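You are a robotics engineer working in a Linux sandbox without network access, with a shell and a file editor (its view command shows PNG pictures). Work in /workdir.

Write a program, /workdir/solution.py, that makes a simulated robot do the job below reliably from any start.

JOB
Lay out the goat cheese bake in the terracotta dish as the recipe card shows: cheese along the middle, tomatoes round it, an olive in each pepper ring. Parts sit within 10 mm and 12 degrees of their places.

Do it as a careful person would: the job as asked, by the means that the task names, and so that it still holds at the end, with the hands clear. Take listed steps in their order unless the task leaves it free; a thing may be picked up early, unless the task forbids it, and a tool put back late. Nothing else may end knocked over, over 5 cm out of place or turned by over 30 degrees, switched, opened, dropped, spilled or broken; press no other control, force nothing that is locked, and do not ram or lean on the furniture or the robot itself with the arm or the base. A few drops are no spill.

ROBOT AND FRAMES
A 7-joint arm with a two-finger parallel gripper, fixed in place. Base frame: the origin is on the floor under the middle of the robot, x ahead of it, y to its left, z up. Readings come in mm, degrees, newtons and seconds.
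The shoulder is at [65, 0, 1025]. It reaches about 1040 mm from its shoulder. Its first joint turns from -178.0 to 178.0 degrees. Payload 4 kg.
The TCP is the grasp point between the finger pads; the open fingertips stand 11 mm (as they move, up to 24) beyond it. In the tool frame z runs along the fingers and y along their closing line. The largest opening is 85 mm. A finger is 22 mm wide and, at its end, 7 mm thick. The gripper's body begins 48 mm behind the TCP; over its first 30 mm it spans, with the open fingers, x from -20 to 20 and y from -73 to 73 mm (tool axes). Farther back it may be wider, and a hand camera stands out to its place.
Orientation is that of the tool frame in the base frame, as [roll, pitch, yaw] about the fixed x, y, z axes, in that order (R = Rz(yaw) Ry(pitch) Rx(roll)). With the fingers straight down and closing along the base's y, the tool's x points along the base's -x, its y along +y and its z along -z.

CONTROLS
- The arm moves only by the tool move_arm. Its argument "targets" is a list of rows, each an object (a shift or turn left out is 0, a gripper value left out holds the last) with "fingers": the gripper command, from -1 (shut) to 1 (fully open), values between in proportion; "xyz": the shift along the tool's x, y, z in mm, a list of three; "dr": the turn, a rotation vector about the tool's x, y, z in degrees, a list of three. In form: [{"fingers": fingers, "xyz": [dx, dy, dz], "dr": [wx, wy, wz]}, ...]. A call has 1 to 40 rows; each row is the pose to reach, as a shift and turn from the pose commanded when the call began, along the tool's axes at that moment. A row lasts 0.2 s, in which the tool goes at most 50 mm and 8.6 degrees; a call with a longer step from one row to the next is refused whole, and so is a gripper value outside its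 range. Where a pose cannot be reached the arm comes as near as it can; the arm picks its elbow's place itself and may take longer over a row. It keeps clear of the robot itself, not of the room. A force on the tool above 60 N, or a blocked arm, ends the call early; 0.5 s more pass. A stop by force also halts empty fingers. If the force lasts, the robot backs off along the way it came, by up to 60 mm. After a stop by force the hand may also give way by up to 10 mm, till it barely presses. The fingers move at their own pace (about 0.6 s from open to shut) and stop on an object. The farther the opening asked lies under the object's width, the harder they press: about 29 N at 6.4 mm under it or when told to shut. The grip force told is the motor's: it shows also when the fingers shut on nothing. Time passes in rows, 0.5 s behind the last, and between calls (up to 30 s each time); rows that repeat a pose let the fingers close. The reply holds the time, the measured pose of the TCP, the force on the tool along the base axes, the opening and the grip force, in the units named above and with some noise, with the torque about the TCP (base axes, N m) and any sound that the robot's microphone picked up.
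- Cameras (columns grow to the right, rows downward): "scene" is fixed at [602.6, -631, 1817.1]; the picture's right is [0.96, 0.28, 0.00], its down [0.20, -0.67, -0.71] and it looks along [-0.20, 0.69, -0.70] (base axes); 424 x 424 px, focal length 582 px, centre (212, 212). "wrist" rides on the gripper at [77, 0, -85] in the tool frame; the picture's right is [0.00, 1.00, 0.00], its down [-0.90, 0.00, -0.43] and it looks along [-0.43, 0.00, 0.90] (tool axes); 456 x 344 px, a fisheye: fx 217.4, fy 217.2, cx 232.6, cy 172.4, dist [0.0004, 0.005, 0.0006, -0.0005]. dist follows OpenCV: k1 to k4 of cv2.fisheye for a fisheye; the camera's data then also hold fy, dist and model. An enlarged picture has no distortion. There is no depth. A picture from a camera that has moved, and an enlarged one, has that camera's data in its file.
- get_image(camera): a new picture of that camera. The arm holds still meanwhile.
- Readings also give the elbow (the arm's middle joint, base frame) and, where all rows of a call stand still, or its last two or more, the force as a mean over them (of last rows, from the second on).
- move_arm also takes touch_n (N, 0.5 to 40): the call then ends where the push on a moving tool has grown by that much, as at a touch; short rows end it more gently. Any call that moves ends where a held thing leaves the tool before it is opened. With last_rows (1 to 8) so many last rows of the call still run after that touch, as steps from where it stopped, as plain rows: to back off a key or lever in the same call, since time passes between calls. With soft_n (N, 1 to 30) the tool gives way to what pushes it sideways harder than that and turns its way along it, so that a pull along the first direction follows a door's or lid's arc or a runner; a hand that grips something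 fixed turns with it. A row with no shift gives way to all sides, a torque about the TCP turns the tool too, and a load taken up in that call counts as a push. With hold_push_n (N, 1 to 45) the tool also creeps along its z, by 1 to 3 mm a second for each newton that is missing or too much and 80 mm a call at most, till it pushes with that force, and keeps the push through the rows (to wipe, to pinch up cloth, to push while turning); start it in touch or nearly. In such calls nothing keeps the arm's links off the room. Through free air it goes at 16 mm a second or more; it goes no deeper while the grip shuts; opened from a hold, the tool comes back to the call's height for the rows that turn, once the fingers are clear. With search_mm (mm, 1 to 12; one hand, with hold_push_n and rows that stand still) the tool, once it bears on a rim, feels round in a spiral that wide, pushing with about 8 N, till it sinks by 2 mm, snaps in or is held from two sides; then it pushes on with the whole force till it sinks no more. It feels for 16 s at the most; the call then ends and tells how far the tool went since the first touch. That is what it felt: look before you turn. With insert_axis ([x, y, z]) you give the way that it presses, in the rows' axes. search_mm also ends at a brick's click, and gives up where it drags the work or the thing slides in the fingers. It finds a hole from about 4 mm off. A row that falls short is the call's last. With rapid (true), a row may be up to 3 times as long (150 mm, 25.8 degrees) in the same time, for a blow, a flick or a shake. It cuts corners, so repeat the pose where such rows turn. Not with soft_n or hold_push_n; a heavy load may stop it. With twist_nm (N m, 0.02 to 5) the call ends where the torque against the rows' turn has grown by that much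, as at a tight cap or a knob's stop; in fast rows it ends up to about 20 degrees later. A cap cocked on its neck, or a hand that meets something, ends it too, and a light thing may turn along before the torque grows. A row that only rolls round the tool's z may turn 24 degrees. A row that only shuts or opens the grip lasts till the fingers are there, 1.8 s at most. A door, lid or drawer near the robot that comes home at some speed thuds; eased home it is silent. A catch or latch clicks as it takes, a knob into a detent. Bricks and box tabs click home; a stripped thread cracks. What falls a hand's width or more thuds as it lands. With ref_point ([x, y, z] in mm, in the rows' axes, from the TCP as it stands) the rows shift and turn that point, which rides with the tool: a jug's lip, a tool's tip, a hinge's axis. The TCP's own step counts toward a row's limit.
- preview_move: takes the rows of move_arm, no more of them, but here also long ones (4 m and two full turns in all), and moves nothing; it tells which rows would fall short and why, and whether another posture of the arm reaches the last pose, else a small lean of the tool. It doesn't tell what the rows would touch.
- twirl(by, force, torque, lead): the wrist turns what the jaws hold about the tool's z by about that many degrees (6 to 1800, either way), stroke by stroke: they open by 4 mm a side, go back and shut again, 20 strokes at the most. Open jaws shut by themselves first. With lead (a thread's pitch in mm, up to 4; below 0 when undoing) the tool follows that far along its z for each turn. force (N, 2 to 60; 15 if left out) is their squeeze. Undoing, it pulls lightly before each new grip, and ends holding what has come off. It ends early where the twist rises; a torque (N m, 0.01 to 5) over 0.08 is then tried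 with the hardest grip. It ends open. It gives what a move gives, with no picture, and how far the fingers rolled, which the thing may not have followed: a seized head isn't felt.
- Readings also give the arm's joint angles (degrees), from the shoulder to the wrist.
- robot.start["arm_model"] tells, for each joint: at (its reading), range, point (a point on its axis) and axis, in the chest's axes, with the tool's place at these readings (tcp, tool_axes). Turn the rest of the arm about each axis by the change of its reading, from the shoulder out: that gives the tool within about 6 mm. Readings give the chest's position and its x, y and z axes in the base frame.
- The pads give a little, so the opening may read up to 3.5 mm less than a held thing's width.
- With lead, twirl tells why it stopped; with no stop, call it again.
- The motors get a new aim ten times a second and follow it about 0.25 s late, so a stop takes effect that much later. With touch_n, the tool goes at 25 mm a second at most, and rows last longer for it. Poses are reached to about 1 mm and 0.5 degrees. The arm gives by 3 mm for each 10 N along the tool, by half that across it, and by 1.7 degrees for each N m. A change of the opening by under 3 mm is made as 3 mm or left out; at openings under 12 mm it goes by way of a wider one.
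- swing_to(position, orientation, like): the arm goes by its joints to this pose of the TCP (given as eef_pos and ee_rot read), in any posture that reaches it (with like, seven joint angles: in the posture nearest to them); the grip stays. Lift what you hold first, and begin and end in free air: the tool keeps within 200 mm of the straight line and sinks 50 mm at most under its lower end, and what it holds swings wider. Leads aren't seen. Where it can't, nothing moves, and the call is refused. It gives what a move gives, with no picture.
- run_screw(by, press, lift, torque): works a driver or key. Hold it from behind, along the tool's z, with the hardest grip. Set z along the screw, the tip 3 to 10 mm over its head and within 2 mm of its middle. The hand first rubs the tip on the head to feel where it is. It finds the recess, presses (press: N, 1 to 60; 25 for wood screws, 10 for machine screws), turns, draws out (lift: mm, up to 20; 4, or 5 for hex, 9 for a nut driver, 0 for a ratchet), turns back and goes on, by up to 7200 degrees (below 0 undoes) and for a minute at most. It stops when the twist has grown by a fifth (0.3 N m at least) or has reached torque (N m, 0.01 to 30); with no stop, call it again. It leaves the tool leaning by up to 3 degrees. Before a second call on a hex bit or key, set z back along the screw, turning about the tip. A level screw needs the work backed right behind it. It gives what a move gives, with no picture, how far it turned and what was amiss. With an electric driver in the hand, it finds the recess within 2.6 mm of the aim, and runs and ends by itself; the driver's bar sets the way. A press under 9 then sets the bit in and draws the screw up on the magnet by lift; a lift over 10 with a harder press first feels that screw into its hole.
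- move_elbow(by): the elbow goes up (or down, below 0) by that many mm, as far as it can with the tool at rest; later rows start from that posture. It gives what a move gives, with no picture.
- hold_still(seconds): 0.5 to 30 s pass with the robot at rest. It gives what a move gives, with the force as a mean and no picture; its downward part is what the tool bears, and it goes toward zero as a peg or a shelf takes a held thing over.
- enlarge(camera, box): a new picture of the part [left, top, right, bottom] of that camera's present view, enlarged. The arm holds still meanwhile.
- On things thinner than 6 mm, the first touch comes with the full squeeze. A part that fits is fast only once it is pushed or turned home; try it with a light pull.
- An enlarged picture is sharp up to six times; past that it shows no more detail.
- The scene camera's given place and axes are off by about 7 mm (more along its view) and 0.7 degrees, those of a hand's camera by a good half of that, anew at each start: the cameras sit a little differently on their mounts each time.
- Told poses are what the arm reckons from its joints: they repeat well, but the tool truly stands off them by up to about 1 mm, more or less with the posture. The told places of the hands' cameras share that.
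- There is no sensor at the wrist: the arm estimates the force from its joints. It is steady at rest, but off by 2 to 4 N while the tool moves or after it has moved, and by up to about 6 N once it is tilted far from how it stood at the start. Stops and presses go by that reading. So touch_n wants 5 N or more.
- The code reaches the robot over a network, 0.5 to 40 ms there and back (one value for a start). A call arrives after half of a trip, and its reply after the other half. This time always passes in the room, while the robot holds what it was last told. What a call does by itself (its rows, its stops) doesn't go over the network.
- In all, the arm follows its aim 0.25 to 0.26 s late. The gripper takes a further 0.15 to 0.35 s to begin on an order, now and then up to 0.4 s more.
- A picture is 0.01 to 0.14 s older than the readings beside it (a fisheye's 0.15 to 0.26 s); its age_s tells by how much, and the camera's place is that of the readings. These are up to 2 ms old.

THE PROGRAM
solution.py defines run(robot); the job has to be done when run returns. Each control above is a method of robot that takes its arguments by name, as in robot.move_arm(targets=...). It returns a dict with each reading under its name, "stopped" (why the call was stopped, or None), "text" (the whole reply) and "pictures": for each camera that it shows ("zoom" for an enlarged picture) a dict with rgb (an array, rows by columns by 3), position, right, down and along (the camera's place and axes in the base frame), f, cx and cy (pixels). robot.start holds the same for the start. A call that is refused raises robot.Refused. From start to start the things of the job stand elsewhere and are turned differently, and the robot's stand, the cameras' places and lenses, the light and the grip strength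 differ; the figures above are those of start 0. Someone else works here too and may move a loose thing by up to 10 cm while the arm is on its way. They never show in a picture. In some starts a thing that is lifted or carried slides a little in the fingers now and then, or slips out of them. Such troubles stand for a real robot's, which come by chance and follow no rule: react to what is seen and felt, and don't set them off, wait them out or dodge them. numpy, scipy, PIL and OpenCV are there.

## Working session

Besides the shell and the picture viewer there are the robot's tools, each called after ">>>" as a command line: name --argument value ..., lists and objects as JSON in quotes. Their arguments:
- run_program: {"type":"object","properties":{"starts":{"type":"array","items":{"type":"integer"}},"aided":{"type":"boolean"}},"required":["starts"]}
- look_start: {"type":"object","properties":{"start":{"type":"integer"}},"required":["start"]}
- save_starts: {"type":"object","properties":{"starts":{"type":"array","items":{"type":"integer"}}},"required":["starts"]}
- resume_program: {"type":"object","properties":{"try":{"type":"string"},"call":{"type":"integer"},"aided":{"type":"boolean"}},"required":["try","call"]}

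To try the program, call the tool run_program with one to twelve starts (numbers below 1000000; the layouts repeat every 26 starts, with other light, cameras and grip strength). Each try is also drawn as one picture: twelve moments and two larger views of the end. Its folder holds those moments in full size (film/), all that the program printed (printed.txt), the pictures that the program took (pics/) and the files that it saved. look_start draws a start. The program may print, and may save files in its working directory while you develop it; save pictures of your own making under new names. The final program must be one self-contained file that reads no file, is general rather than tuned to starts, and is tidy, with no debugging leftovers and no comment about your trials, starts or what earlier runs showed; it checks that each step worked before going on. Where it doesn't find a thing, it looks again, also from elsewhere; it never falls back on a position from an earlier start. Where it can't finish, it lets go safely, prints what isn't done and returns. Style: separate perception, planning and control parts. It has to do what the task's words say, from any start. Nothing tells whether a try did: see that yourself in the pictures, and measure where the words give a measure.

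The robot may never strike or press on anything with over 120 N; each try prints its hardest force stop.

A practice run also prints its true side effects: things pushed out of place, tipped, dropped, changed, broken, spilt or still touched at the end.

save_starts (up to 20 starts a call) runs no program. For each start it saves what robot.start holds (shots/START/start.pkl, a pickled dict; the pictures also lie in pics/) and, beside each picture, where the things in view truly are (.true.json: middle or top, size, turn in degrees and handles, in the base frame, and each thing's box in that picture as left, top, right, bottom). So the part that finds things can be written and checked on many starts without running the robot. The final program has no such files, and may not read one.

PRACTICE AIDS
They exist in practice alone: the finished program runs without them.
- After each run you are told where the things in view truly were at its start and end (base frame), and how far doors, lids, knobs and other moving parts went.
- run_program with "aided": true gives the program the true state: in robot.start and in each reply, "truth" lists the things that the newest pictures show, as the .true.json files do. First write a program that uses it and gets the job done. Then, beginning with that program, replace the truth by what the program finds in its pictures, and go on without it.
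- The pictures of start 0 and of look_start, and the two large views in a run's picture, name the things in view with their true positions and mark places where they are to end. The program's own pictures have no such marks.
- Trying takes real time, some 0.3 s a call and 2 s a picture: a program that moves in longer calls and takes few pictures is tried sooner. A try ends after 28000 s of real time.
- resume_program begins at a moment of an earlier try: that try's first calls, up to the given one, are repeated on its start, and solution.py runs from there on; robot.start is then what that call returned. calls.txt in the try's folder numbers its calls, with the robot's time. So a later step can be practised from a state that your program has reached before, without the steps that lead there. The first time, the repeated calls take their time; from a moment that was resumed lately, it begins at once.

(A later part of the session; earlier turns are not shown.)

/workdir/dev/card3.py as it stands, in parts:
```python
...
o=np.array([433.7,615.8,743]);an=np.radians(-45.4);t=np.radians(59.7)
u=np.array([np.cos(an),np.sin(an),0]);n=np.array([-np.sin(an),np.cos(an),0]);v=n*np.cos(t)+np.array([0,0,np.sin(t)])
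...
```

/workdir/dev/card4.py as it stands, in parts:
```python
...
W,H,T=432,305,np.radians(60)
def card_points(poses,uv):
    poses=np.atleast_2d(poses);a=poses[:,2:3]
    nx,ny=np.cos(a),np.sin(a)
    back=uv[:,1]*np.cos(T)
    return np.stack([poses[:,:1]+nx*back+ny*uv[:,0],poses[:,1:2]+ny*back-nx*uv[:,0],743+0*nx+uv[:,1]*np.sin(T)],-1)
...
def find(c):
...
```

```bash
cd /workdir; cat > dev/collect_base.py <<'E'
import pickle
import cv2
import numpy as np
from scipy.spatial.transform import Rotation

SHOULDER = np.array([65.0, 0.0, 1025.0]); WRIST_BACK = 309.5; EYE=np.array([77.,0,-85])
def wrap(a): return (a+180)%360-180
def heading(a): return np.array([np.cos(np.radians(a)),np.sin(np.radians(a)),0])
def bearing(v): return np.degrees(np.arctan2(v[1],v[0]))
def turn(v): return Rotation.from_rotvec(v,degrees=True).as_matrix()
def down(yaw): return turn([0,0,yaw])@np.diag([1.,-1,-1])
def split(R):
    ax=np.cross([0,0,-1.],R[:,2]); s=np.linalg.norm(ax)
    lean=ax/max(s,1e-9)*np.degrees(np.arctan2(s,-R[2,2]))
    return bearing(turn(-lean)@R[:,0]),lean
def stretch(p,R): return np.linalg.norm(p-WRIST_BACK*R[:,2]-SHOULDER)
def project(c,X):
    q=(np.atleast_2d(X)-c['position'])@np.array([c['right'],c['down'],c['along']]).T
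    if c.get('model')=='fisheye':
        r=np.hypot(q[:,0],q[:,1])+1e-9;th=np.arctan2(r,q[:,2]);k=c['dist']
        td=th*(1+k[0]*th**2+k[1]*th**4+k[2]*th**6+k[3]*th**8)
        return np.c_[c['f']*td*q[:,0]/r+c['cx'],c['fy']*td*q[:,1]/r+c['cy']]
    return np.c_[c['f']*q[:,0]/q[:,2]+c['cx'],c['f']*q[:,1]/q[:,2]+c['cy']]
class Arm:
    def __init__(s,robot):
        s.robot=robot; s.r=robot.start; s.sync(); s.log=[]; s.eye=robot.start['pictures']['wrist']
        s.eR=s.R.T@np.array([s.eye['right'],s.eye['down'],s.eye['along']]).T; s.ep=s.R.T@(s.eye['position']-s.p)
    def cam(s):
        A=s.R@s.eR
        return dict(s.eye,position=s.p+s.R@s.ep,right=A[:,0],down=A[:,1],along=A[:,2])
    def sync(s):
        s.p=np.array(s.r['eef_pos'],float); s.R=Rotation.from_euler('xyz',s.r['ee_rot'],degrees=True).as_matrix()
    def go(s,p,R=None,step=45,fingers=None,hold=2,**kw):
        p=np.array(p,float); R=s.R if R is None else R
        y0,l0=split(s.R);y1,l1=split(R);a0=bearing(s.p-SHOULDER);a1=bearing(p-SHOULDER);j7=s.r['joint angles'][6]
        y0=a0+j7+wrap(y0-a0-j7);y1=a1+wrap(y1-a1)
        n=max(1,int(np.ceil(max(np.linalg.norm(p-s.p)/step,(abs(y1-y0)+np.linalg.norm(l1-l0))/8))))
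        poses=[(s.p+(p-s.p)*k/n,turn(l0+(l1-l0)*k/n)@down(y0+(y1-y0)*k/n)) for k in list(range(1,n+1))+[n]*hold]
        for i in range(0,len(poses),20):
            rows=[{'xyz':list(s.R.T@(q-s.p)),'dr':list(Rotation.from_matrix(s.R.T@Q).as_rotvec(degrees=True))} for q,Q in poses[i:i+20]]
            if fingers is not None:
                for r in rows: r['fingers']=fingers
            s.r=s.robot.move_arm(targets=rows,**kw)
            s.p,s.R=poses[i:i+20][-1]
            if s.r['stopped']: s.sync(); break
        e=np.array(s.r['eef_pos'])-p
        print('go',np.round(p),'rel %.0f st %.0f'%(y1-a1,stretch(p,R)),'err',np.round(e,1),np.round((Rotation.from_euler('xyz',s.r['ee_rot'],degrees=True)*Rotation.from_matrix(R).inv()).as_rotvec(degrees=True),1),'j',s.r['joint angles'],s.r['stopped'])
        if np.linalg.norm(e)>3: s.sync()
        return s.r
    def pic(s,tag,cam='wrist',box=None,**kw):
        r=s.robot.get_image(camera=cam) if box is None else s.robot.enlarge(camera=cam,box=[int(b) for b in box])
        c=r['pictures'][cam if box is None else 'zoom']
        s.log.append(dict(tag=tag,cam=c,truth=r.get('truth'),p=s.r['eef_pos'],rot=s.r['ee_rot'],op=s.r['opening'],box=box,**kw))
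        return c
    def zoom(s,tag,X,rad,**kw):
        c=s.cam();px=project(c,X)[0];h=min(171,c['f']*np.arctan(rad/np.linalg.norm(X-c['position'])))
        px=np.clip(px,h,[456-h,344-h])
        return s.pic(tag,box=[px[0]-h,px[1]-h,px[0]+h,px[1]+h],**kw)
    def save(s): pickle.dump(s.log,open('log.pkl','wb'))
def view(C,yaw,others=()):
    az=bearing(C-SHOULDER);t=heading(az-90)
    for lean in (0,5,-5,10,-10,15,-15,20,-20,25,30,35):
        R=turn(t*lean)@down(yaw)
        if all(280<stretch(c-R@EYE,R)<722 for c in (C,*others)): break
    return R
E
sed -n '/^W,H,T/,/^if __name__/p' dev/card4.py | head -n -1 > dev/_card.py
cat > dev/collect_run.py <<'E'
def run(robot):
    a=Arm(robot); Tr=robot.start['truth']; sc=robot.start['pictures']['scene']
    card,_=find(sc)
    a.go([a.p[0],a.p[1],1060])
    di=np.array(Tr[0]['centre']); az=bearing(di-SHOULDER)
    for k,daz in enumerate((38,0,-35,-70)):
        C=SHOULDER*[1,1,0]+heading(az+daz)*540+[0,0,1150]; R=down(az+daz)
        a.go(C-R@EYE,R); a.pic('survey')
        if k in(0,3):
            px=project(sc,card_points(card,np.array([[162,62.]]))[0])[0]; px=np.clip(px,34,390)
            a.pic('card',cam='scene',box=[px[0]-34,px[1]-34,px[0]+34,px[1]+34],card=card)
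    for rel,z,off in ((-100,1060,40),(0,1120,60),(100,1060,40),(20,1000,0)):
        C=di*[1,1,0]+[0,0,z]+heading(az+rel)*off; R=view(C,az+rel); a.go(C-R@EYE,R); a.pic('dish'); a.zoom('dishz',di+[0,0,21],185)
    order=sorted(Tr[7:]+[Tr[2],Tr[5]],key=lambda t:-bearing(np.array(t['centre'])-SHOULDER))
    n=heading(np.degrees(card[2]))
    for i,t in enumerate(order):
        now=[q for q in a.r['truth'] if q['name']==t['name'] and np.linalg.norm(np.subtract(q['centre'],t['centre']))<110]
        if now: t=min(now,key=lambda q:np.linalg.norm(np.subtract(q['centre'],t['centre'])))
        X=np.array(t['centre']); yaw=bearing(X-SHOULDER)
        A=X+[0,0,195]-heading(yaw)*25;B=X+[0,0,185]+heading(yaw)*70
        if -(X[:2]-card[:2])@n[:2]<90: A=A-heading(yaw)*10+heading(yaw+90)*45;B=A-heading(yaw+90)*95
        if np.linalg.norm((X-SHOULDER)[:2])>700: A=X+[0,0,185]-heading(yaw)*50+heading(yaw+90)*45;B=A-heading(yaw+90)*95
        R=view(A,yaw,[B])
        a.go(A-R@EYE,R); a.pic('near',obj=i,thing=t); a.zoom('A',X,55,obj=i,thing=t)
        a.go(B-R@EYE,R); a.zoom('B',X,55,obj=i,thing=t)
    px=project(sc,a.p+[0,0,60])[0];px=np.clip(px,50,374);a.pic('hand',cam='scene',box=[px[0]-50,px[1]-50,px[0]+50,px[1]+50])
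    a.save()
E
cat dev/collect_base.py dev/_card.py dev/collect_run.py > solution.py
```

```text
(no output)
```

>>> run_program --starts '[1,12]' --aided true

```text
start 1: the program ran to its end; ended at 64 s after 79 calls; force stops 0; side effects: none; picture: runs/007_start1/film.png
truly, at the start (base frame, mm): terracotta dish middle [259.0, 515.0, 762.0], turned 48.0 degrees; plum tomato middle [-42.0, 643.0, 760.0], turned 66.0 degrees; plum tomato middle [37.0, 601.0, 760.0], turned 72.0 degrees; plum tomato middle [-3.0, 718.0, 760.0], turned 69.0 degrees; plum tomato middle [77.0, 677.0, 760.0], turned 56.0 degrees; plum tomato middle [36.0, 794.0, 760.0], turned 58.0 degrees; plum tomato middle [116.0, 752.0, 760.0], turned 72.0 degrees; goat cheese round middle [318.0, 223.0, 750.0], turned 55.0 degrees; pepper ring middle [600.0, 19.0, 745.0], turned 2.0 degrees; black olive middle [641.0, 298.0, 760.0], turned -78.0 degrees; goat cheese round middle [417.0, 89.0, 750.0], turned 107.0 degrees; pepper ring middle [356.0, 374.0, 745.0], turned 71.0 degrees; black olive middle [734.0, 219.0, 748.0], turned 60.0 degrees; goat cheese round middle [434.0, 263.0, 762.0], turned 88.0 degrees; pepper ring middle [745.0, 423.0, 745.0], turned -41.0 degrees; black olive middle [506.0, 310.0, 760.0], turned 11.0 degrees
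truly, at the end (base frame, mm): terracotta dish middle [259.0, 515.0, 762.0], turned 48.0 degrees; plum tomato middle [-42.0, 643.0, 760.0], turned 66.0 degrees; plum tomato middle [37.0, 601.0, 760.0], turned 72.0 degrees; plum tomato middle [-3.0, 718.0, 760.0], turned 69.0 degrees; plum tomato middle [77.0, 677.0, 760.0], turned 56.0 degrees; plum tomato middle [36.0, 794.0, 760.0], turned 58.0 degrees; plum tomato middle [116.0, 752.0, 760.0], turned 72.0 degrees; goat cheese round middle [318.0, 223.0, 750.0], turned 55.0 degrees; pepper ring middle [600.0, 19.0, 745.0], turned 2.0 degrees; black olive middle [641.0, 298.0, 760.0], turned -78.0 degrees; goat cheese round middle [417.0, 89.0, 750.0], turned 107.0 degrees; pepper ring middle [356.0, 374.0, 745.0], turned 71.0 degrees; black olive middle [734.0, 219.0, 748.0], turned 60.0 degrees; goat cheese round middle [434.0, 263.0, 762.0], turned 88.0 degrees; pepper ring middle [745.0, 423.0, 745.0], turned -41.0 degrees; black olive middle [506.0, 310.0, 760.0], turned 11.0 degrees
60.] rel 0 st 612 err [-0.3 -0.2  0. ] [-0.2 -0.1 -0.1] j [83.1, 49.7, -18.9, 67.4, 15.9, 65.6, -9.7] None
go [ -4. 665. 860.] rel -4 st 684 err [ 0.5 -0.7  0.3] [-0.1 -0.   0.1] j [89.8, 60.6, -17.8, 43.1, 15.7, 78.1, -9.9] None
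go [ 91. 669. 860.] rel 4 st 685 err [ 0.4 -0.2  0. ] [-0.1  0.1  0.1] j [81.7, 60.9, -17.8, 42.3, 15.8, 78.5, -1.7] None
go [293. 293. 855.] rel 0 st 397 err [0.3 0.  0. ] [ 0.3 -0.1 -0.1] j [42.8, 25.2, -11.2, 115.9, 7.3, 39.3, -6.5] None
go [352. 368. 845.] rel 0 st 485 err [ 0.4  0.2 -0.3] [ 0.2 -0.  -0. ] j [44.6, 35.5, -10.3, 98.2, 8.1, 46.8, -6.5] None
go [236. 151. 867.] rel 0 st 296 err [-0.2 -0.  -0.5] [0.1 0.1 0.1] j [31.9, 12.1, -9.8, 134.5, 3.1, 38.6, -2.6] None
go [307. 214. 857.] rel 0 st 377 err [-0.1  0.2 -0.3] [0.1 0.1 0.1] j [33.8, 23.0, -8.9, 119.4, 4.9, 43.0, -4.4] None
go [351. 204. 872.] rel 0 st 384 err [ 0.8 -0.3  0. ] [ 0.3 -0.  -0.1] j [29.1, 20.9, -7.1, 118.1, 3.6, 40.9, -3.0] None
go [428. 259. 862.] rel 0 st 470 err [ 0.3  0.4 -0.3] [ 0.2 -0.1 -0.1] j [31.7, 31.5, -4.6, 101.2, 3.1, 47.2, -2.3] None
go [423. 251. 870.] rel 0 st 464 err [0.4 0.5 0. ] [ 0.2 -0.1  0.3] j [31.2, 29.8, -4.7, 102.5, 3.0, 47.6, -1.9] None
go [500. 306. 860.] rel 0 st 551 err [-0.1 -0.3 -0.5] [ 0.2 -0.1  0.3] j [32.1, 40.8, -4.2, 83.0, 3.2, 56.1, -1.7] None
go [613. 394. 845.] rel -4 st 688 err [0.2 0.1 0.2] [-0.1  0.1  0.2] j [34.6, 62.4, -2.4, 39.6, 2.1, 78.0, -4.1] None
go [664. 313. 845.] rel 4 st 688 err [ 0.3  0.2 -0.4] [-0.1  0.1  0.2] j [26.6, 62.6, -2.7, 39.3, 2.4, 78.2, 3.8] None
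go [550. 251. 870.] rel 0 st 568 err [ 0.2 -0.   0.2] [ 0.  -0.1  0.1] j [25.5, 41.7, -2.7, 78.8, 2.1, 59.5, -1.1] None
go [635. 295. 860.] rel 0 st 658 err [-0.3  0.2  0. ] [ 0.  -0.1  0.1] j [26.2, 55.4, -2.1, 52.2, 1.9, 72.4, -0.5] None
go [599. 222. 848.] rel -4 st 594 err [-0.   0.3 -0.2] [-0.2 -0.1  0.2] j [22.1, 47.2, -0.5, 72.0, 0.6, 60.8, -4.5] None
go [629. 132. 848.] rel 5 st 594 err [-0.1  0.2 -0.1] [0.  0.  0.2] j [12.4, 47.3, -1.0, 71.8, 0.8, 60.9, 4.8] None
go [318.  64. 860.] rel 0 st 298 err [ 0.1 -0.2 -0.6] [ 0.2 -0.1  0.3] j [11.7, 13.3, -1.9, 134.3, 0.4, 32.2, 0.7] None
go [410.  87. 850.] rel 0 st 381 err [ 0.7 -0.3 -0.5] [ 0.2 -0.  -0.2] j [12.4, 24.0, -1.4, 118.8, 0.5, 37.2, -0.1] None
go [498.  15. 855.] rel 0 st 455 err [ 0.4  0.  -0.4] [ 0.2 -0.2 -0. ] j [3.4, 30.7, 2.4, 104.3, -2.0, 44.9, 2.0] None
go [593.  19. 845.] rel 0 st 544 err [-0.   0.7 -0.5] [ 0.2 -0.2 -0. ] j [3.4, 41.5, 2.6, 84.8, -2.3, 53.6, 1.9] None

start 12: the program ran to its end; ended at 65 s after 79 calls; force stops 0; side effects: none; picture: runs/007_start12/film.png
truly, at the start (base frame, mm): terracotta dish middle [491.0, 81.0, 762.0], turned 180.0 degrees; plum tomato middle [362.0, 428.0, 760.0], turned 0.0 degrees; plum tomato middle [357.0, 338.0, 760.0], turned 7.0 degrees; plum tomato middle [447.0, 424.0, 760.0], turned 4.0 degrees; plum tomato middle [442.0, 334.0, 760.0], turned -9.0 degrees; plum tomato middle [532.0, 420.0, 760.0], turned -8.0 degrees; plum tomato middle [527.0, 330.0, 760.0], turned 6.0 degrees; goat cheese round middle [303.0, -198.0, 762.0], turned 7.0 degrees; pepper ring middle [627.0, -277.0, 745.0], turned 110.0 degrees; black olive middle [251.0, -222.0, 748.0], turned -92.0 degrees; goat cheese round middle [262.0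, -5.0, 750.0], turned 33.0 degrees; pepper ring middle [331.0, -106.0, 745.0], turned -55.0 degrees; black olive middle [271.0, -414.0, 748.0], turned -161.0 degrees; goat cheese round middle [371.0, -429.0, 750.0], turned 54.0 degrees; pepper ring middle [517.0, -183.0, 757.0], turned -69.0 degrees; black olive middle [398.0, -258.0, 760.0], turned 23.0 degrees
truly, at the end (base frame, mm): terracotta dish middle [491.0, 81.0, 762.0], turned 180.0 degrees; plum tomato middle [362.0, 428.0, 760.0], turned 0.0 degrees; plum tomato middle [357.0, 338.0, 760.0], turned 7.0 degrees; plum tomato middle [447.0, 424.0, 760.0], turned 4.0 degrees; plum tomato middle [442.0, 334.0, 760.0], turned -9.0 degrees; plum tomato middle [532.0, 420.0, 760.0], turned -8.0 degrees; plum tomato middle [527.0, 330.0, 760.0], turned 6.0 degrees; goat cheese round middle [303.0, -198.0, 762.0], turned 7.0 degrees; pepper ring middle [627.0, -277.0, 745.0], turned 110.0 degrees; black olive middle [251.0, -222.0, 748.0], turned -92.0 degrees; black olive middle [271.0, -414.0, 748.0], turned -161.0 degrees; goat cheese round middle [371.0, -429.0, 750.0], turned 54.0 degrees; pepper ring middle [517.0, -183.0, 757.0], turned -69.0 degrees; black olive middle [398.0, -258.0, 760.0], turned 23.0 degrees; prep board middle [430.0, -280.0, 746.0], turned -90.0 degrees
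r [-0.4 -0.5  0.1] [0. 0. 0.] j [16.9, 47.9, -45.9, 82.7, 36.0, 64.8, -26.8] None
go [527. 415. 860.] rel 0 st 638 err [-0.2 -0.2 -0.3] [-0.1  0.1  0. ] j [25.1, 58.7, -42.6, 58.1, 36.7, 75.0, -19.6] None
go [223.  -4. 831.] rel 0 st 63 err [109.8 151.8  11.3] [-7.3 12.7 14. ] j [25.7, 18.4, -22.3, 145.1, 85.7, 23.2, -113.6] None
go [318.  -6. 821.] rel 0 st 90 err [ 14.7 153.3  19.9] [-7.3 12.8 14. ] j [19.4, 19.8, -30.2, 145.0, 86.7, 26.2, -114.8] None
go [218. -61. 878.] rel 0 st 288 err [-1.   0.8  0.2] [ 0.2 -0.3 -0.2] j [-78.9, 52.1, -96.5, 134.8, 42.6, 72.9, -68.7] None
go [306. -96. 868.] rel 0 st 368 err [-0.7  0.  -0.2] [ 0.2 -0.3 -0.2] j [-71.3, 57.5, -87.3, 119.9, 48.3, 78.8, -61.8] None
go [ 422. -145.  867.] rel 0 st 414 err [-1.2 -0.9  0.1] [ 0.2  0.  -0.2] j [-68.4, 58.2, -84.9, 110.8, 61.0, 74.9, -59.2] None
go [ 511. -180.  857.] rel 0 st 501 err [-1.8 -0.7  0.3] [ 0.2  0.  -0.2] j [-60.3, 63.6, -79.9, 93.0, 63.5, 79.5, -50.0] None
go [ 546. -187.  855.] rel -5 st 535 err [-1.7 -1.2 -0.2] [ 0.1 -0.2 -0.1] j [-56.2, 64.5, -77.1, 85.5, 63.1, 80.1, -50.4] None
go [ 504. -272.  855.] rel 6 st 535 err [-2.1 -1.   0. ] [ 0.1 -0.2 -0.1] j [-66.9, 65.6, -78.8, 85.5, 64.5, 81.4, -40.6] None
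go [ 317. -196.  870.] rel 0 st 355 err [-1.7  0.  -0.4] [ 0.  -0.1 -0.4] j [-89.5, 53.7, -88.8, 122.6, 58.8, 70.3, -65.4] None
go [ 392. -254.  860.] rel 0 st 439 err [-1.5 -0.1 -0.8] [ 0.1 -0.2 -0.4] j [-81.5, 59.4, -82.0, 106.3, 61.9, 74.9, -57.1] None
go [ 214. -124.  887.] rel 0 st 298 err [-1.5  0.1 -0.1] [ 0.2 -0.1 -0.2] j [-98.3, 50.2, -98.0, 132.9, 44.6, 72.4, -67.4] None
go [ 287. -185.  877.] rel 0 st 377 err [-1.4 -0.1 -0.1] [ 0.2 -0.2 -0.2] j [-89.7, 55.7, -88.1, 118.3, 50.3, 77.6, -60.9] None
go [ 173. -129.  881.] rel 0 st 293 err [-0.9  0.7 -0.6] [ 0.2 -0.1 -0.2] j [-106.9, 51.9, -96.3, 134.1, 42.1, 73.2, -68.2] None
go [ 234. -202.  871.] rel 0 st 373 err [-1.4  0.5 -0.5] [ 0.2 -0.1 -0.2] j [-99.3, 57.2, -87.2, 119.2, 47.7, 79.2, -61.5] None
go [ 312. -346.  860.] rel 0 st 449 err [-1.8 -0.2 -0.8] [ 0.2  0.  -0.3] j [-97.3, 60.5, -82.1, 104.2, 62.3, 76.3, -56.2] None
go [ 367. -423.  850.] rel 0 st 537 err [-2.7 -0.4 -1.1] [ 0.2  0.  -0.2] j [-89.1, 65.9, -77.9, 85.2, 64.5, 81.0, -46.2] None
go [ 226. -323.  858.] rel 0 st 388 err [-1.6  0.7 -0.7] [-0.   0.  -0.5] j [-111.2, 57.1, -85.0, 116.7, 61.6, 72.0, -63.4] None
go [ 268. -408.  848.] rel 0 st 474 err [-2.3  0.  -1.4] [ 0.2 -0.  -0.4] j [-103.5, 62.5, -79.3, 99.1, 63.5, 76.4, -53.6] None
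```

```bash
cd /workdir; head -22 runs/007_start12/printed.txt | cut -c1-170; cat > dev/show.py <<'E'
import sys,pickle,numpy as np
from PIL import Image,ImageDraw
def tile(ims,cols,sc=1,out='view/a.png',labels=None):
    ims=[Image.fromarray(np.ascontiguousarray(i).astype(np.uint8)).convert('RGB') for i in ims]
    ims=[i.resize((int(i.width*sc),int(i.height*sc)),Image.LANCZOS) for i in ims]
    w=max(i.width for i in ims);h=max(i.height for i in ims)
    M=Image.new('RGB',(w*cols,h*((len(ims)+cols-1)//cols)))
    for k,i in enumerate(ims):
        if labels: ImageDraw.Draw(i).text((2,2),str(labels[k]),fill='cyan')
        M.paste(i,(k%cols*w,k//cols*h))
    M.save(out)
if __name__=='__main__':
    tags=sys.argv[1].split(',');L=[e for f in sys.argv[4:] for e in pickle.load(open(f+'/log.pkl','rb')) if e['tag'] in tags]
    tile([e['cam']['rgb'] for e in L],int(sys.argv[2]),float(sys.argv[3]))
E
python3 dev/show.py survey,card,hand,dishz 4 0.85 runs/007_start1
```

```text
go [ 460.    2. 1060.] rel 180 st 524 err [-0.3  0.1 -0.3] [-0.  0.  0.] j [-48.0, 44.9, -97.7, 88.0, 44.9, 96.8, 133.9] None
go [ 370.  348. 1065.] rel 0 st 580 err [-0.5  0.4  0.3] [-0.1 -0.2 -0.1] j [19.8, 28.5, -48.3, 74.9, 21.1, 85.6, -17.5] None
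go [ 520.   86. 1065.] rel 0 st 580 err [-0.1  0.3 -0.2] [ 0.   0.  -0.1] j [-12.9, 26.3, -38.5, 74.7, 16.1, 84.3, -13.5] None
go [ 487. -190. 1065.] rel 0 st 580 err [ 0.5 -0.1 -0.2] [0.2 0.  0. ] j [-40.7, 24.1, -26.1, 74.9, 10.2, 83.3, -8.8] None
go [ 302. -398. 1065.] rel 0 st 580 err [ 0.2  0.  -0.6] [-0.1  0.   0.2] j [-67.2, 22.1, -12.9, 76.1, 4.9, 82.2, -4.5] None
go [491. 118. 975.] rel -105 st 512 err [-0.5  0.4  0.4] [ 0.  -0.1  0.1] j [-2.8, 24.7, -26.3, 91.5, 11.6, 66.5, -115.1] None
go [ 474.   78. 1035.] rel 0 st 525 err [-0.1 -0.2  0.5] [-0.1 -0.1  0.1] j [-24.7, 24.0, -51.9, 87.9, 19.3, 77.4, -18.2] None
go [504.  46. 975.] rel 105 st 512 err [ 0.3 -0.  -0.3] [ 0.2 -0.   0.2] j [-35.6, 43.0, -75.1, 90.4, 41.9, 79.4, 67.4] None
go [425.  42. 915.] rel 24 st 414 err [0.2 0.1 0.2] [0.  0.  0.1] j [-33.6, 27.6, -55.3, 111.1, 27.6, 55.5, -4.0] None
go [290. 261. 870.] rel 0 st 378 err [-0.9 -0.1 -0.3] [ 0.2 -0.2  0. ] j [9.5, 30.6, -53.9, 118.7, 34.3, 47.2, -34.7] None
go [352. 333. 860.] rel 0 st 463 err [ 0.1 -0.1  0. ] [0.1 0.  0. ] j [17.6, 40.6, -48.6, 101.8, 36.6, 54.7, -32.3] None
go [456. 352. 870.] rel 0 st 548 err [-0.4 -0.5  0.1] [0. 0. 0.] j [16.9, 47.9, -45.9, 82.7, 36.0, 64.8, -26.8] None
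go [527. 415. 860.] rel 0 st 638 err [-0.2 -0.2 -0.3] [-0.1  0.1  0. ] j [25.1, 58.7, -42.6, 58.1, 36.7, 75.0, -19.6] None
go [223.  -4. 831.] rel 0 st 63 err [109.8 151.8  11.3] [-7.3 12.7 14. ] j [25.7, 18.4, -22.3, 145.1, 85.7, 23.2, -113.6] None
go [318.  -6. 821.] rel 0 st 90 err [ 14.7 153.3  19.9] [-7.3 12.8 14. ] j [19.4, 19.8, -30.2, 145.0, 86.7, 26.2, -114.8] None
go [218. -61. 878.] rel 0 st 288 err [-1.   0.8  0.2] [ 0.2 -0.3 -0.2] j [-78.9, 52.1, -96.5, 134.8, 42.6, 72.9, -68.7] None
go [306. -96. 868.] rel 0 st 368 err [-0.7  0.  -0.2] [ 0.2 -0.3 -0.2] j [-71.3, 57.5, -87.3, 119.9, 48.3, 78.8, -61.8] None
go [ 422. -145.  867.] rel 0 st 414 err [-1.2 -0.9  0.1] [ 0.2  0.  -0.2] j [-68.4, 58.2, -84.9, 110.8, 61.0, 74.9, -59.2] None
go [ 511. -180.  857.] rel 0 st 501 err [-1.8 -0.7  0.3] [ 0.2  0.  -0.2] j [-60.3, 63.6, -79.9, 93.0, 63.5, 79.5, -50.0] None
go [ 546. -187.  855.] rel -5 st 535 err [-1.7 -1.2 -0.2] [ 0.1 -0.2 -0.1] j [-56.2, 64.5, -77.1, 85.5, 63.1, 80.1, -50.4] None
go [ 504. -272.  855.] rel 6 st 535 err [-2.1 -1.   0. ] [ 0.1 -0.2 -0.1] j [-66.9, 65.6, -78.8, 85.5, 64.5, 81.4, -40.6] None
go [ 317. -196.  870.] rel 0 st 355 err [-1.7  0.  -0.4] [ 0.  -0.1 -0.4] j [-89.5, 53.7, -88.8, 122.6, 58.8, 70.3, -65.4] None
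```

View /workdir/view/a.png

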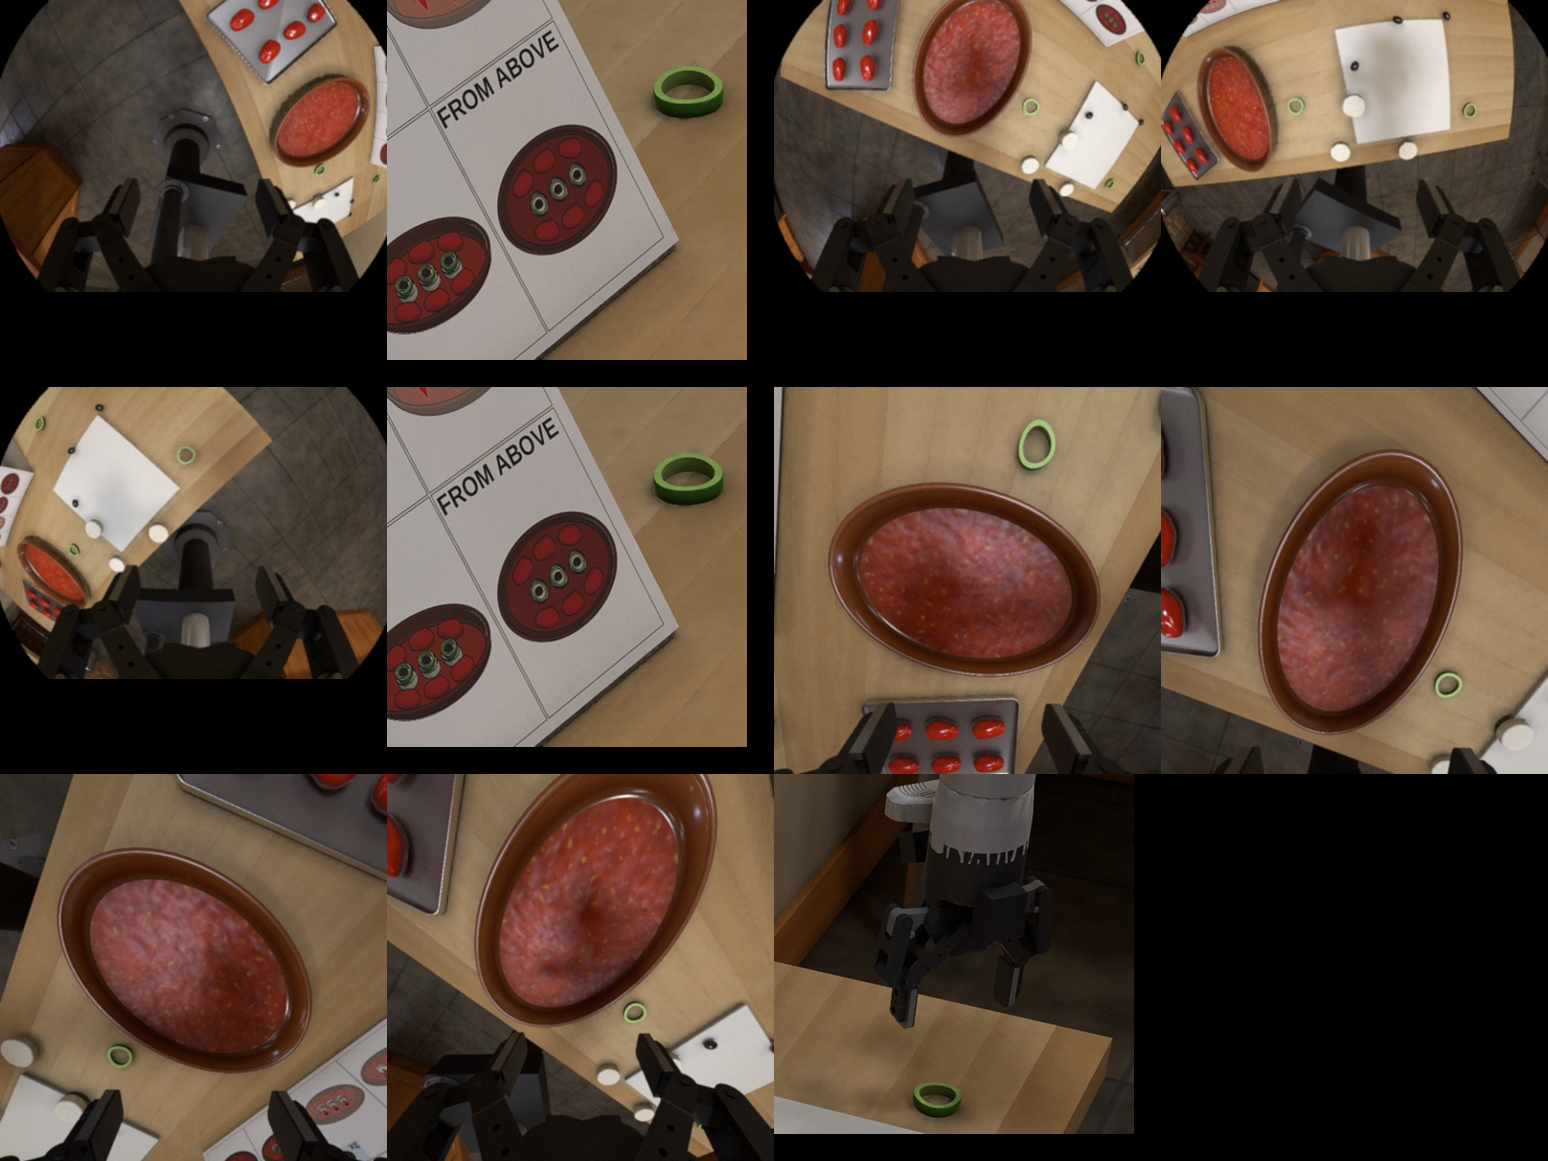

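```bash
cd /workdir; python3 - <<'E'
s=open('dev/collect_base.py').read()
s=s.replace("        print('go',","        print(file=TXT,*('go',").replace("s.r['joint angles'],s.r['stopped'])","s.r['joint angles'],s.r['stopped']))")
s=s.replace("SHOULDER =","TXT=open('moves.txt','w')\nSHOULDER =",1)
s=s.replace("        if np.linalg.norm(e)>3: s.sync()\n","""        if np.linalg.norm(e)>3: s.sync(); print('short',e)
        s.elbow()
""")
s=s.replace("    def pic(s,","""    def elbow(s):
        w=s.p-WRIST_BACK*s.R[:,2]-SHOULDER;w/=np.linalg.norm(w);e=np.array(s.r['elbow'])-SHOULDER;e-=w*(e@w);up=np.array([0,0,1.])-w*w[2]
        top=np.linalg.norm(e)*np.linalg.norm(up);sw=np.degrees(np.arccos(np.clip(e[2]/top,-1,1)))
        if sw>20:
            c0=s.r['clock'];s.r=s.robot.move_elbow(by=float(top-e[2]));print('elbow',round(sw),round(top-e[2]),s.r['joint angles'],np.round(s.r['eef_pos']-s.p,1),s.r['stopped'],s.r['clock']-c0,file=TXT)
    def pic(s,""")
s=s.replace("def save(s): ","def save(s): TXT.close(); ")
s=s[:s.index('def view(')]
s+='''
def card_gap(card,P):
    n=heading(np.degrees(card[2]));u=np.array([n[1],-n[0],0]);d=P-[card[0],card[1],743]
    return np.max([abs(d@u)-216,-(d@n)*.866+d[:,2]*.5,d[:,2]-265],0).min()
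HAND=np.array([[x,y,z] for x in(55,110) for y in(-30,30) for z in(-65,-160)]+[[x,y,z] for x in(-20,20) for y in(-73,73) for z in(-48,-78)]+[[x,y,11] for x in(-11,11) for y in(-50,50)])
def views(X,spots,card):
    az=bearing(X-SHOULDER);best=None
    for rel in (0,30,-30,60,-60,90,-90,120,-120):
        for lean in (0,6,-6,12,-12,18,-18,24,-24,30):
            R=turn(heading(az-90)*lean)@down(az+rel);P=[X-R@q for q in spots]
            if all(285<stretch(p,R)<720 and card_gap(card,p+HAND@R.T)>25 for p in P):
                c=abs(rel)/10+abs(lean)
                if best is None or c<best[0]: best=(c,R,P)
    return best[1:]
'''
open('dev/collect_base.py','w').write(s)
E
cat > dev/collect_run.py <<'E'
def run(robot):
    a=Arm(robot); Tr=robot.start['truth']; sc=robot.start['pictures']['scene']
    card,_=find(sc)
    a.go([a.p[0],a.p[1],1075])
    di=np.array(Tr[0]['centre']); az=bearing(di-SHOULDER); n=heading(np.degrees(card[2])); u=np.array([n[1],-n[0],0])
    for k,du in enumerate((-330,0,220,440)):
        C=np.r_[card[:2],1190]-n*250+u*(du+(di[:2]-card[:2])@u[:2]); yaw=np.degrees(card[2]); R=turn(u*20)@down(yaw)
        while stretch(C-R@EYE,R)>715: C=C-heading(bearing(C-SHOULDER))*10
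        a.go(C-R@EYE,R); a.pic('survey',card=card)
        if k in(0,3):
            px=project(sc,card_points(card,np.array([[162,62.]]))[0])[0]; px=np.clip(px,34,390)
            a.pic('card',cam='scene',box=[px[0]-34,px[1]-34,px[0]+34,px[1]+34],card=card)
    for rel,z,off in ((-100,1100,40),(0,1160,60),(100,1100,40),(20,1020,0)):
        C=di*[1,1,0]+[0,0,z]+heading(az+rel)*off
        for lean in (0,5,-5,10,-10,15):
            R=turn(heading(az-90)*lean)@down(az+rel)
            if 285<stretch(C-R@EYE,R)<720: break
        a.go(C-R@EYE,R); a.pic('dish'); a.zoom('dishz',di+[0,0,21],190)
    order=sorted(Tr[7:]+[Tr[2],Tr[5]],key=lambda t:-bearing(np.array(t['centre'])-SHOULDER))
    for i,t in enumerate(order):
        now=[q for q in a.r['truth'] if q['name']==t['name'] and np.linalg.norm(np.subtract(q['centre'],t['centre']))<110 and (q['centre']==t['centre'] or q['centre'] not in [o['centre'] for o in Tr])]
        if now: t=min(now,key=lambda q:np.linalg.norm(np.subtract(q['centre'],t['centre'])))
        X=np.array(t['centre'])
        R,(A,B)=views(X,[[50,50,125],[50,-50,125]],card)
        a.go(A,R); a.pic('near',obj=i,thing=t); a.zoom('A',X,55,obj=i,thing=t)
        a.go(B,R); a.zoom('B',X,55,obj=i,thing=t)
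    a.save()
E
cat dev/collect_base.py dev/_card.py dev/collect_run.py > solution.py
```

```text
(no output)
```

>>> run_program --starts '[12,19,9,18]' --aided true

```text
start 12: the program ran to its end; ended at 72 s after 81 calls; force stops 0; side effects: none; picture: runs/008_start12/film.png
truly, at the start (base frame, mm): terracotta dish middle [491.0, 81.0, 762.0], turned 180.0 degrees; plum tomato middle [362.0, 428.0, 760.0], turned 0.0 degrees; plum tomato middle [357.0, 338.0, 760.0], turned 7.0 degrees; plum tomato middle [447.0, 424.0, 760.0], turned 4.0 degrees; plum tomato middle [442.0, 334.0, 760.0], turned -9.0 degrees; plum tomato middle [532.0, 420.0, 760.0], turned -8.0 degrees; plum tomato middle [527.0, 330.0, 760.0], turned 6.0 degrees; goat cheese round middle [303.0, -198.0, 762.0], turned 7.0 degrees; pepper ring middle [627.0, -277.0, 745.0], turned 110.0 degrees; black olive middle [251.0, -222.0, 748.0], turned -92.0 degrees; goat cheese round middle [262.0, -5.0, 750.0], turned 33.0 degrees; pepper ring middle [331.0, -106.0, 745.0], turned -55.0 degrees; black olive middle [271.0, -414.0, 748.0], turned -161.0 degrees; goat cheese round middle [371.0, -429.0, 750.0], turned 54.0 degrees; pepper ring middle [517.0, -183.0, 757.0], turned -69.0 degrees; black olive middle [398.0, -258.0, 760.0], turned 23.0 degrees
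truly, at the end (base frame, mm): terracotta dish middle [491.0, 81.0, 762.0], turned 180.0 degrees; plum tomato middle [362.0, 428.0, 760.0], turned 0.0 degrees; plum tomato middle [357.0, 338.0, 760.0], turned 7.0 degrees; plum tomato middle [447.0, 424.0, 760.0], turned 4.0 degrees; plum tomato middle [442.0, 334.0, 760.0], turned -9.0 degrees; plum tomato middle [532.0, 420.0, 760.0], turned -8.0 degrees; plum tomato middle [527.0, 330.0, 760.0], turned 6.0 degrees; goat cheese round middle [303.0, -198.0, 762.0], turned 7.0 degrees; pepper ring middle [627.0, -277.0, 745.0], turned 110.0 degrees; pepper ring middle [331.0, -106.0, 745.0], turned -55.0 degrees; black olive middle [271.0, -414.0, 748.0], turned -161.0 degrees; goat cheese round middle [371.0, -429.0, 750.0], turned 54.0 degrees; pepper ring middle [517.0, -183.0, 757.0], turned -69.0 degrees; black olive middle [398.0, -258.0, 760.0], turned 23.0 degrees; prep board middle [430.0, -280.0, 746.0], turned -90.0 degrees

start 19: the program ran to its end; ended at 71 s after 80 calls; force stops 0; side effects: none; picture: runs/008_start19/film.png
truly, at the start (base frame, mm): terracotta dish middle [362.0, 333.0, 762.0], turned 21.0 degrees; plum tomato middle [81.0, 548.0, 760.0], turned 68.0 degrees; plum tomato middle [162.0, 509.0, 760.0], turned 74.0 degrees; plum tomato middle [117.0, 624.0, 760.0], turned 71.0 degrees; plum tomato middle [199.0, 586.0, 760.0], turned 58.0 degrees; plum tomato middle [154.0, 701.0, 760.0], turned 60.0 degrees; plum tomato middle [235.0, 663.0, 760.0], turned 74.0 degrees; goat cheese round middle [678.0, 106.0, 762.0], turned -123.0 degrees; pepper ring middle [788.0, 213.0, 745.0], turned -111.0 degrees; black olive middle [431.0, 117.0, 748.0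], turned -63.0 degrees; goat cheese round middle [670.0, -88.0, 757.0], turned -100.0 degrees; pepper ring middle [609.0, 285.0, 745.0], turned -54.0 degrees; black olive middle [528.0, -26.0, 748.0], turned -67.0 degrees; goat cheese round middle [834.0, 48.0, 750.0], turned -88.0 degrees; pepper ring middle [588.0, 188.0, 755.0], turned -166.0 degrees; black olive middle [735.0, 262.0, 748.0], turned 27.0 degrees
truly, at the end (base frame, mm): terracotta dish middle [362.0, 333.0, 762.0], turned 21.0 degrees; plum tomato middle [81.0, 548.0, 760.0], turned 68.0 degrees; plum tomato middle [162.0, 509.0, 760.0], turned 74.0 degrees; plum tomato middle [117.0, 624.0, 760.0], turned 71.0 degrees; plum tomato middle [199.0, 586.0, 760.0], turned 58.0 degrees; plum tomato middle [154.0, 701.0, 760.0], turned 60.0 degrees; plum tomato middle [235.0, 663.0, 760.0], turned 74.0 degrees; goat cheese round middle [678.0, 106.0, 762.0], turned -123.0 degrees; pepper ring middle [788.0, 213.0, 745.0], turned -111.0 degrees; black olive middle [431.0, 117.0, 748.0], turned -63.0 degrees; goat cheese round middle [670.0, -88.0, 757.0], turned -100.0 degrees; pepper ring middle [609.0, 285.0, 745.0], turned -54.0 degrees; black olive middle [528.0, -26.0, 748.0], turned -67.0 degrees; goat cheese round middle [834.0, 48.0, 750.0], turned -88.0 degrees; pepper ring middle [588.0, 188.0, 755.0], turned -166.0 degrees; black olive middle [735.0, 262.0, 748.0], turned 27.0 degrees

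start 9: the program ran to its end; ended at 72 s after 81 calls; force stops 0; side effects: none; picture: runs/008_start9/film.png
truly, at the start (base frame, mm): terracotta dish middle [356.0, 266.0, 762.0], turned -118.0 degrees; plum tomato middle [94.0, 491.0, 760.0], turned 66.0 degrees; plum tomato middle [174.0, 451.0, 760.0], turned 73.0 degrees; plum tomato middle [131.0, 567.0, 760.0], turned 70.0 degrees; plum tomato middle [212.0, 527.0, 760.0], turned 57.0 degrees; plum tomato middle [170.0, 643.0, 760.0], turned 59.0 degrees; plum tomato middle [250.0, 603.0, 760.0], turned 72.0 degrees; goat cheese round middle [599.0, -139.0, 756.0], turned -54.0 degrees; pepper ring middle [549.0, 174.0, 745.0], turned -122.0 degrees; black olive middle [526.0, 103.0, 748.0], turned 0.0 degrees; goat cheese round middle [818.0, 78.0, 757.0], turned -122.0 degrees; pepper ring middle [600.0, 358.0, 745.0], turned -126.0 degrees; black olive middle [458.0, 105.0, 748.0], turned 80.0 degrees; goat cheese round middle [744.0, 188.0, 750.0], turned -81.0 degrees; pepper ring middle [753.0, -39.0, 753.0], turned 50.0 degrees; black olive middle [535.0, 41.0, 760.0], turned 60.0 degrees
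truly, at the end (base frame, mm): terracotta dish middle [356.0, 266.0, 762.0], turned -118.0 degrees; plum tomato middle [94.0, 491.0, 760.0], turned 66.0 degrees; plum tomato middle [174.0, 451.0, 760.0], turned 73.0 degrees; plum tomato middle [131.0, 567.0, 760.0], turned 70.0 degrees; plum tomato middle [212.0, 527.0, 760.0], turned 57.0 degrees; plum tomato middle [170.0, 643.0, 760.0], turned 59.0 degrees; plum tomato middle [250.0, 603.0, 760.0], turned 72.0 degrees; goat cheese round middle [599.0, -139.0, 756.0], turned -54.0 degrees; pepper ring middle [549.0, 174.0, 745.0], turned -122.0 degrees; black olive middle [526.0, 103.0, 748.0], turned 0.0 degrees; goat cheese round middle [818.0, 78.0, 757.0], turned -122.0 degrees; pepper ring middle [600.0, 358.0, 745.0], turned -126.0 degrees; black olive middle [458.0, 105.0, 748.0], turned 80.0 degrees; goat cheese round middle [744.0, 188.0, 750.0], turned -81.0 degrees; pepper ring middle [753.0, -39.0, 753.0], turned 50.0 degrees; black olive middle [535.0, 41.0, 760.0], turned 60.0 degrees

start 18: the program ran to its end; ended at 68 s after 81 calls; force stops 0; side effects: none; picture: runs/008_start18/film.png
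truly, at the start (base frame, mm): terracotta dish middle [356.0, 357.0, 762.0], turned -45.0 degrees; plum tomato middle [19.0, 515.0, 760.0], turned 46.0 degrees; plum tomato middle [80.0, 449.0, 760.0], turned 52.0 degrees; plum tomato middle [81.0, 573.0, 760.0], turned 49.0 degrees; plum tomato middle [142.0, 506.0, 760.0], turned 36.0 degrees; plum tomato middle [144.0, 630.0, 760.0], turned 38.0 degrees; plum tomato middle [205.0, 564.0, 760.0], turned 52.0 degrees; goat cheese round middle [277.0, 197.0, 750.0], turned 134.0 degrees; pepper ring middle [741.0, 93.0, 754.0], turned -153.0 degrees; black olive middle [579.0, 339.0, 748.0], turned -24.0 degrees; goat cheese round middle [701.0, -9.0, 750.0], turned 57.0 degrees; pepper ring middle [653.0, -107.0, 745.0], turned 160.0 degrees; black olive middle [621.0, 129.0, 760.0], turned 21.0 degrees; goat cheese round middle [570.0, 264.0, 762.0], turned -45.0 degrees; pepper ring middle [519.0, -78.0, 745.0], turned 179.0 degrees; black olive middle [656.0, 284.0, 748.0], turned -69.0 degrees
truly, at the end (base frame, mm): terracotta dish middle [356.0, 357.0, 762.0], turned -45.0 degrees; plum tomato middle [19.0, 515.0, 760.0], turned 46.0 degrees; plum tomato middle [80.0, 449.0, 760.0], turned 52.0 degrees; plum tomato middle [81.0, 573.0, 760.0], turned 49.0 degrees; plum tomato middle [142.0, 506.0, 760.0], turned 36.0 degrees; plum tomato middle [205.0, 564.0, 760.0], turned 52.0 degrees; goat cheese round middle [277.0, 197.0, 750.0], turned 134.0 degrees; pepper ring middle [741.0, 93.0, 754.0], turned -153.0 degrees; black olive middle [579.0, 339.0, 748.0], turned -24.0 degrees; goat cheese round middle [701.0, -9.0, 750.0], turned 57.0 degrees; pepper ring middle [653.0, -107.0, 745.0], turned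 160.0 degrees; black olive middle [621.0, 129.0, 760.0], turned 21.0 degrees; goat cheese round middle [570.0, 264.0, 762.0], turned -45.0 degrees; pepper ring middle [519.0, -78.0, 745.0], turned 179.0 degrees; black olive middle [656.0, 284.0, 748.0], turned -69.0 degrees; prep board middle [573.0, 106.0, 746.0], turned -45.0 degrees
```

```bash
cd /workdir; grep -h elbow runs/008_start*/moves.txt | cut -c1-140; python3 dev/show.py survey 4 0.95 runs/008_start{12,19,9,18}
```

```text
elbow 64 103 [-29.8, 16.2, -40.1, 86.1, 10.4, 81.4, 169.2] [-0.2  0.1  0. ] None 2.6
elbow 24 18 [36.5, 21.6, 30.9, 87.9, -11.5, 73.7, -93.1] [-0.2  0.1  0.3] None 1.5
elbow 25 15 [5.1, 26.8, 28.8, 70.4, -31.7, 79.9, 74.0] [-0.  -0.4  0.2] None 1.4000000000000004
elbow 22 11 [19.3, 53.6, 18.0, 53.7, -14.9, 74.6, 3.5] [-0.3 -0.4  0. ] None 1.1000000000000014
elbow 20 7 [5.8, 62.5, 24.1, 37.0, -22.9, 77.4, 12.4] [0.3 0.1 0.3] None 0.9000000000000057
elbow 29 18 [-0.2, 33.2, 27.1, 59.7, -33.2, 82.5, 68.7] [-0.4 -0.7  0.3] None 1.3999999999999986
elbow 21 9 [26.7, 57.8, 21.5, 45.9, -18.7, 78.9, 4.4] [-0.3 -0.4  0.2] None 1.0
```

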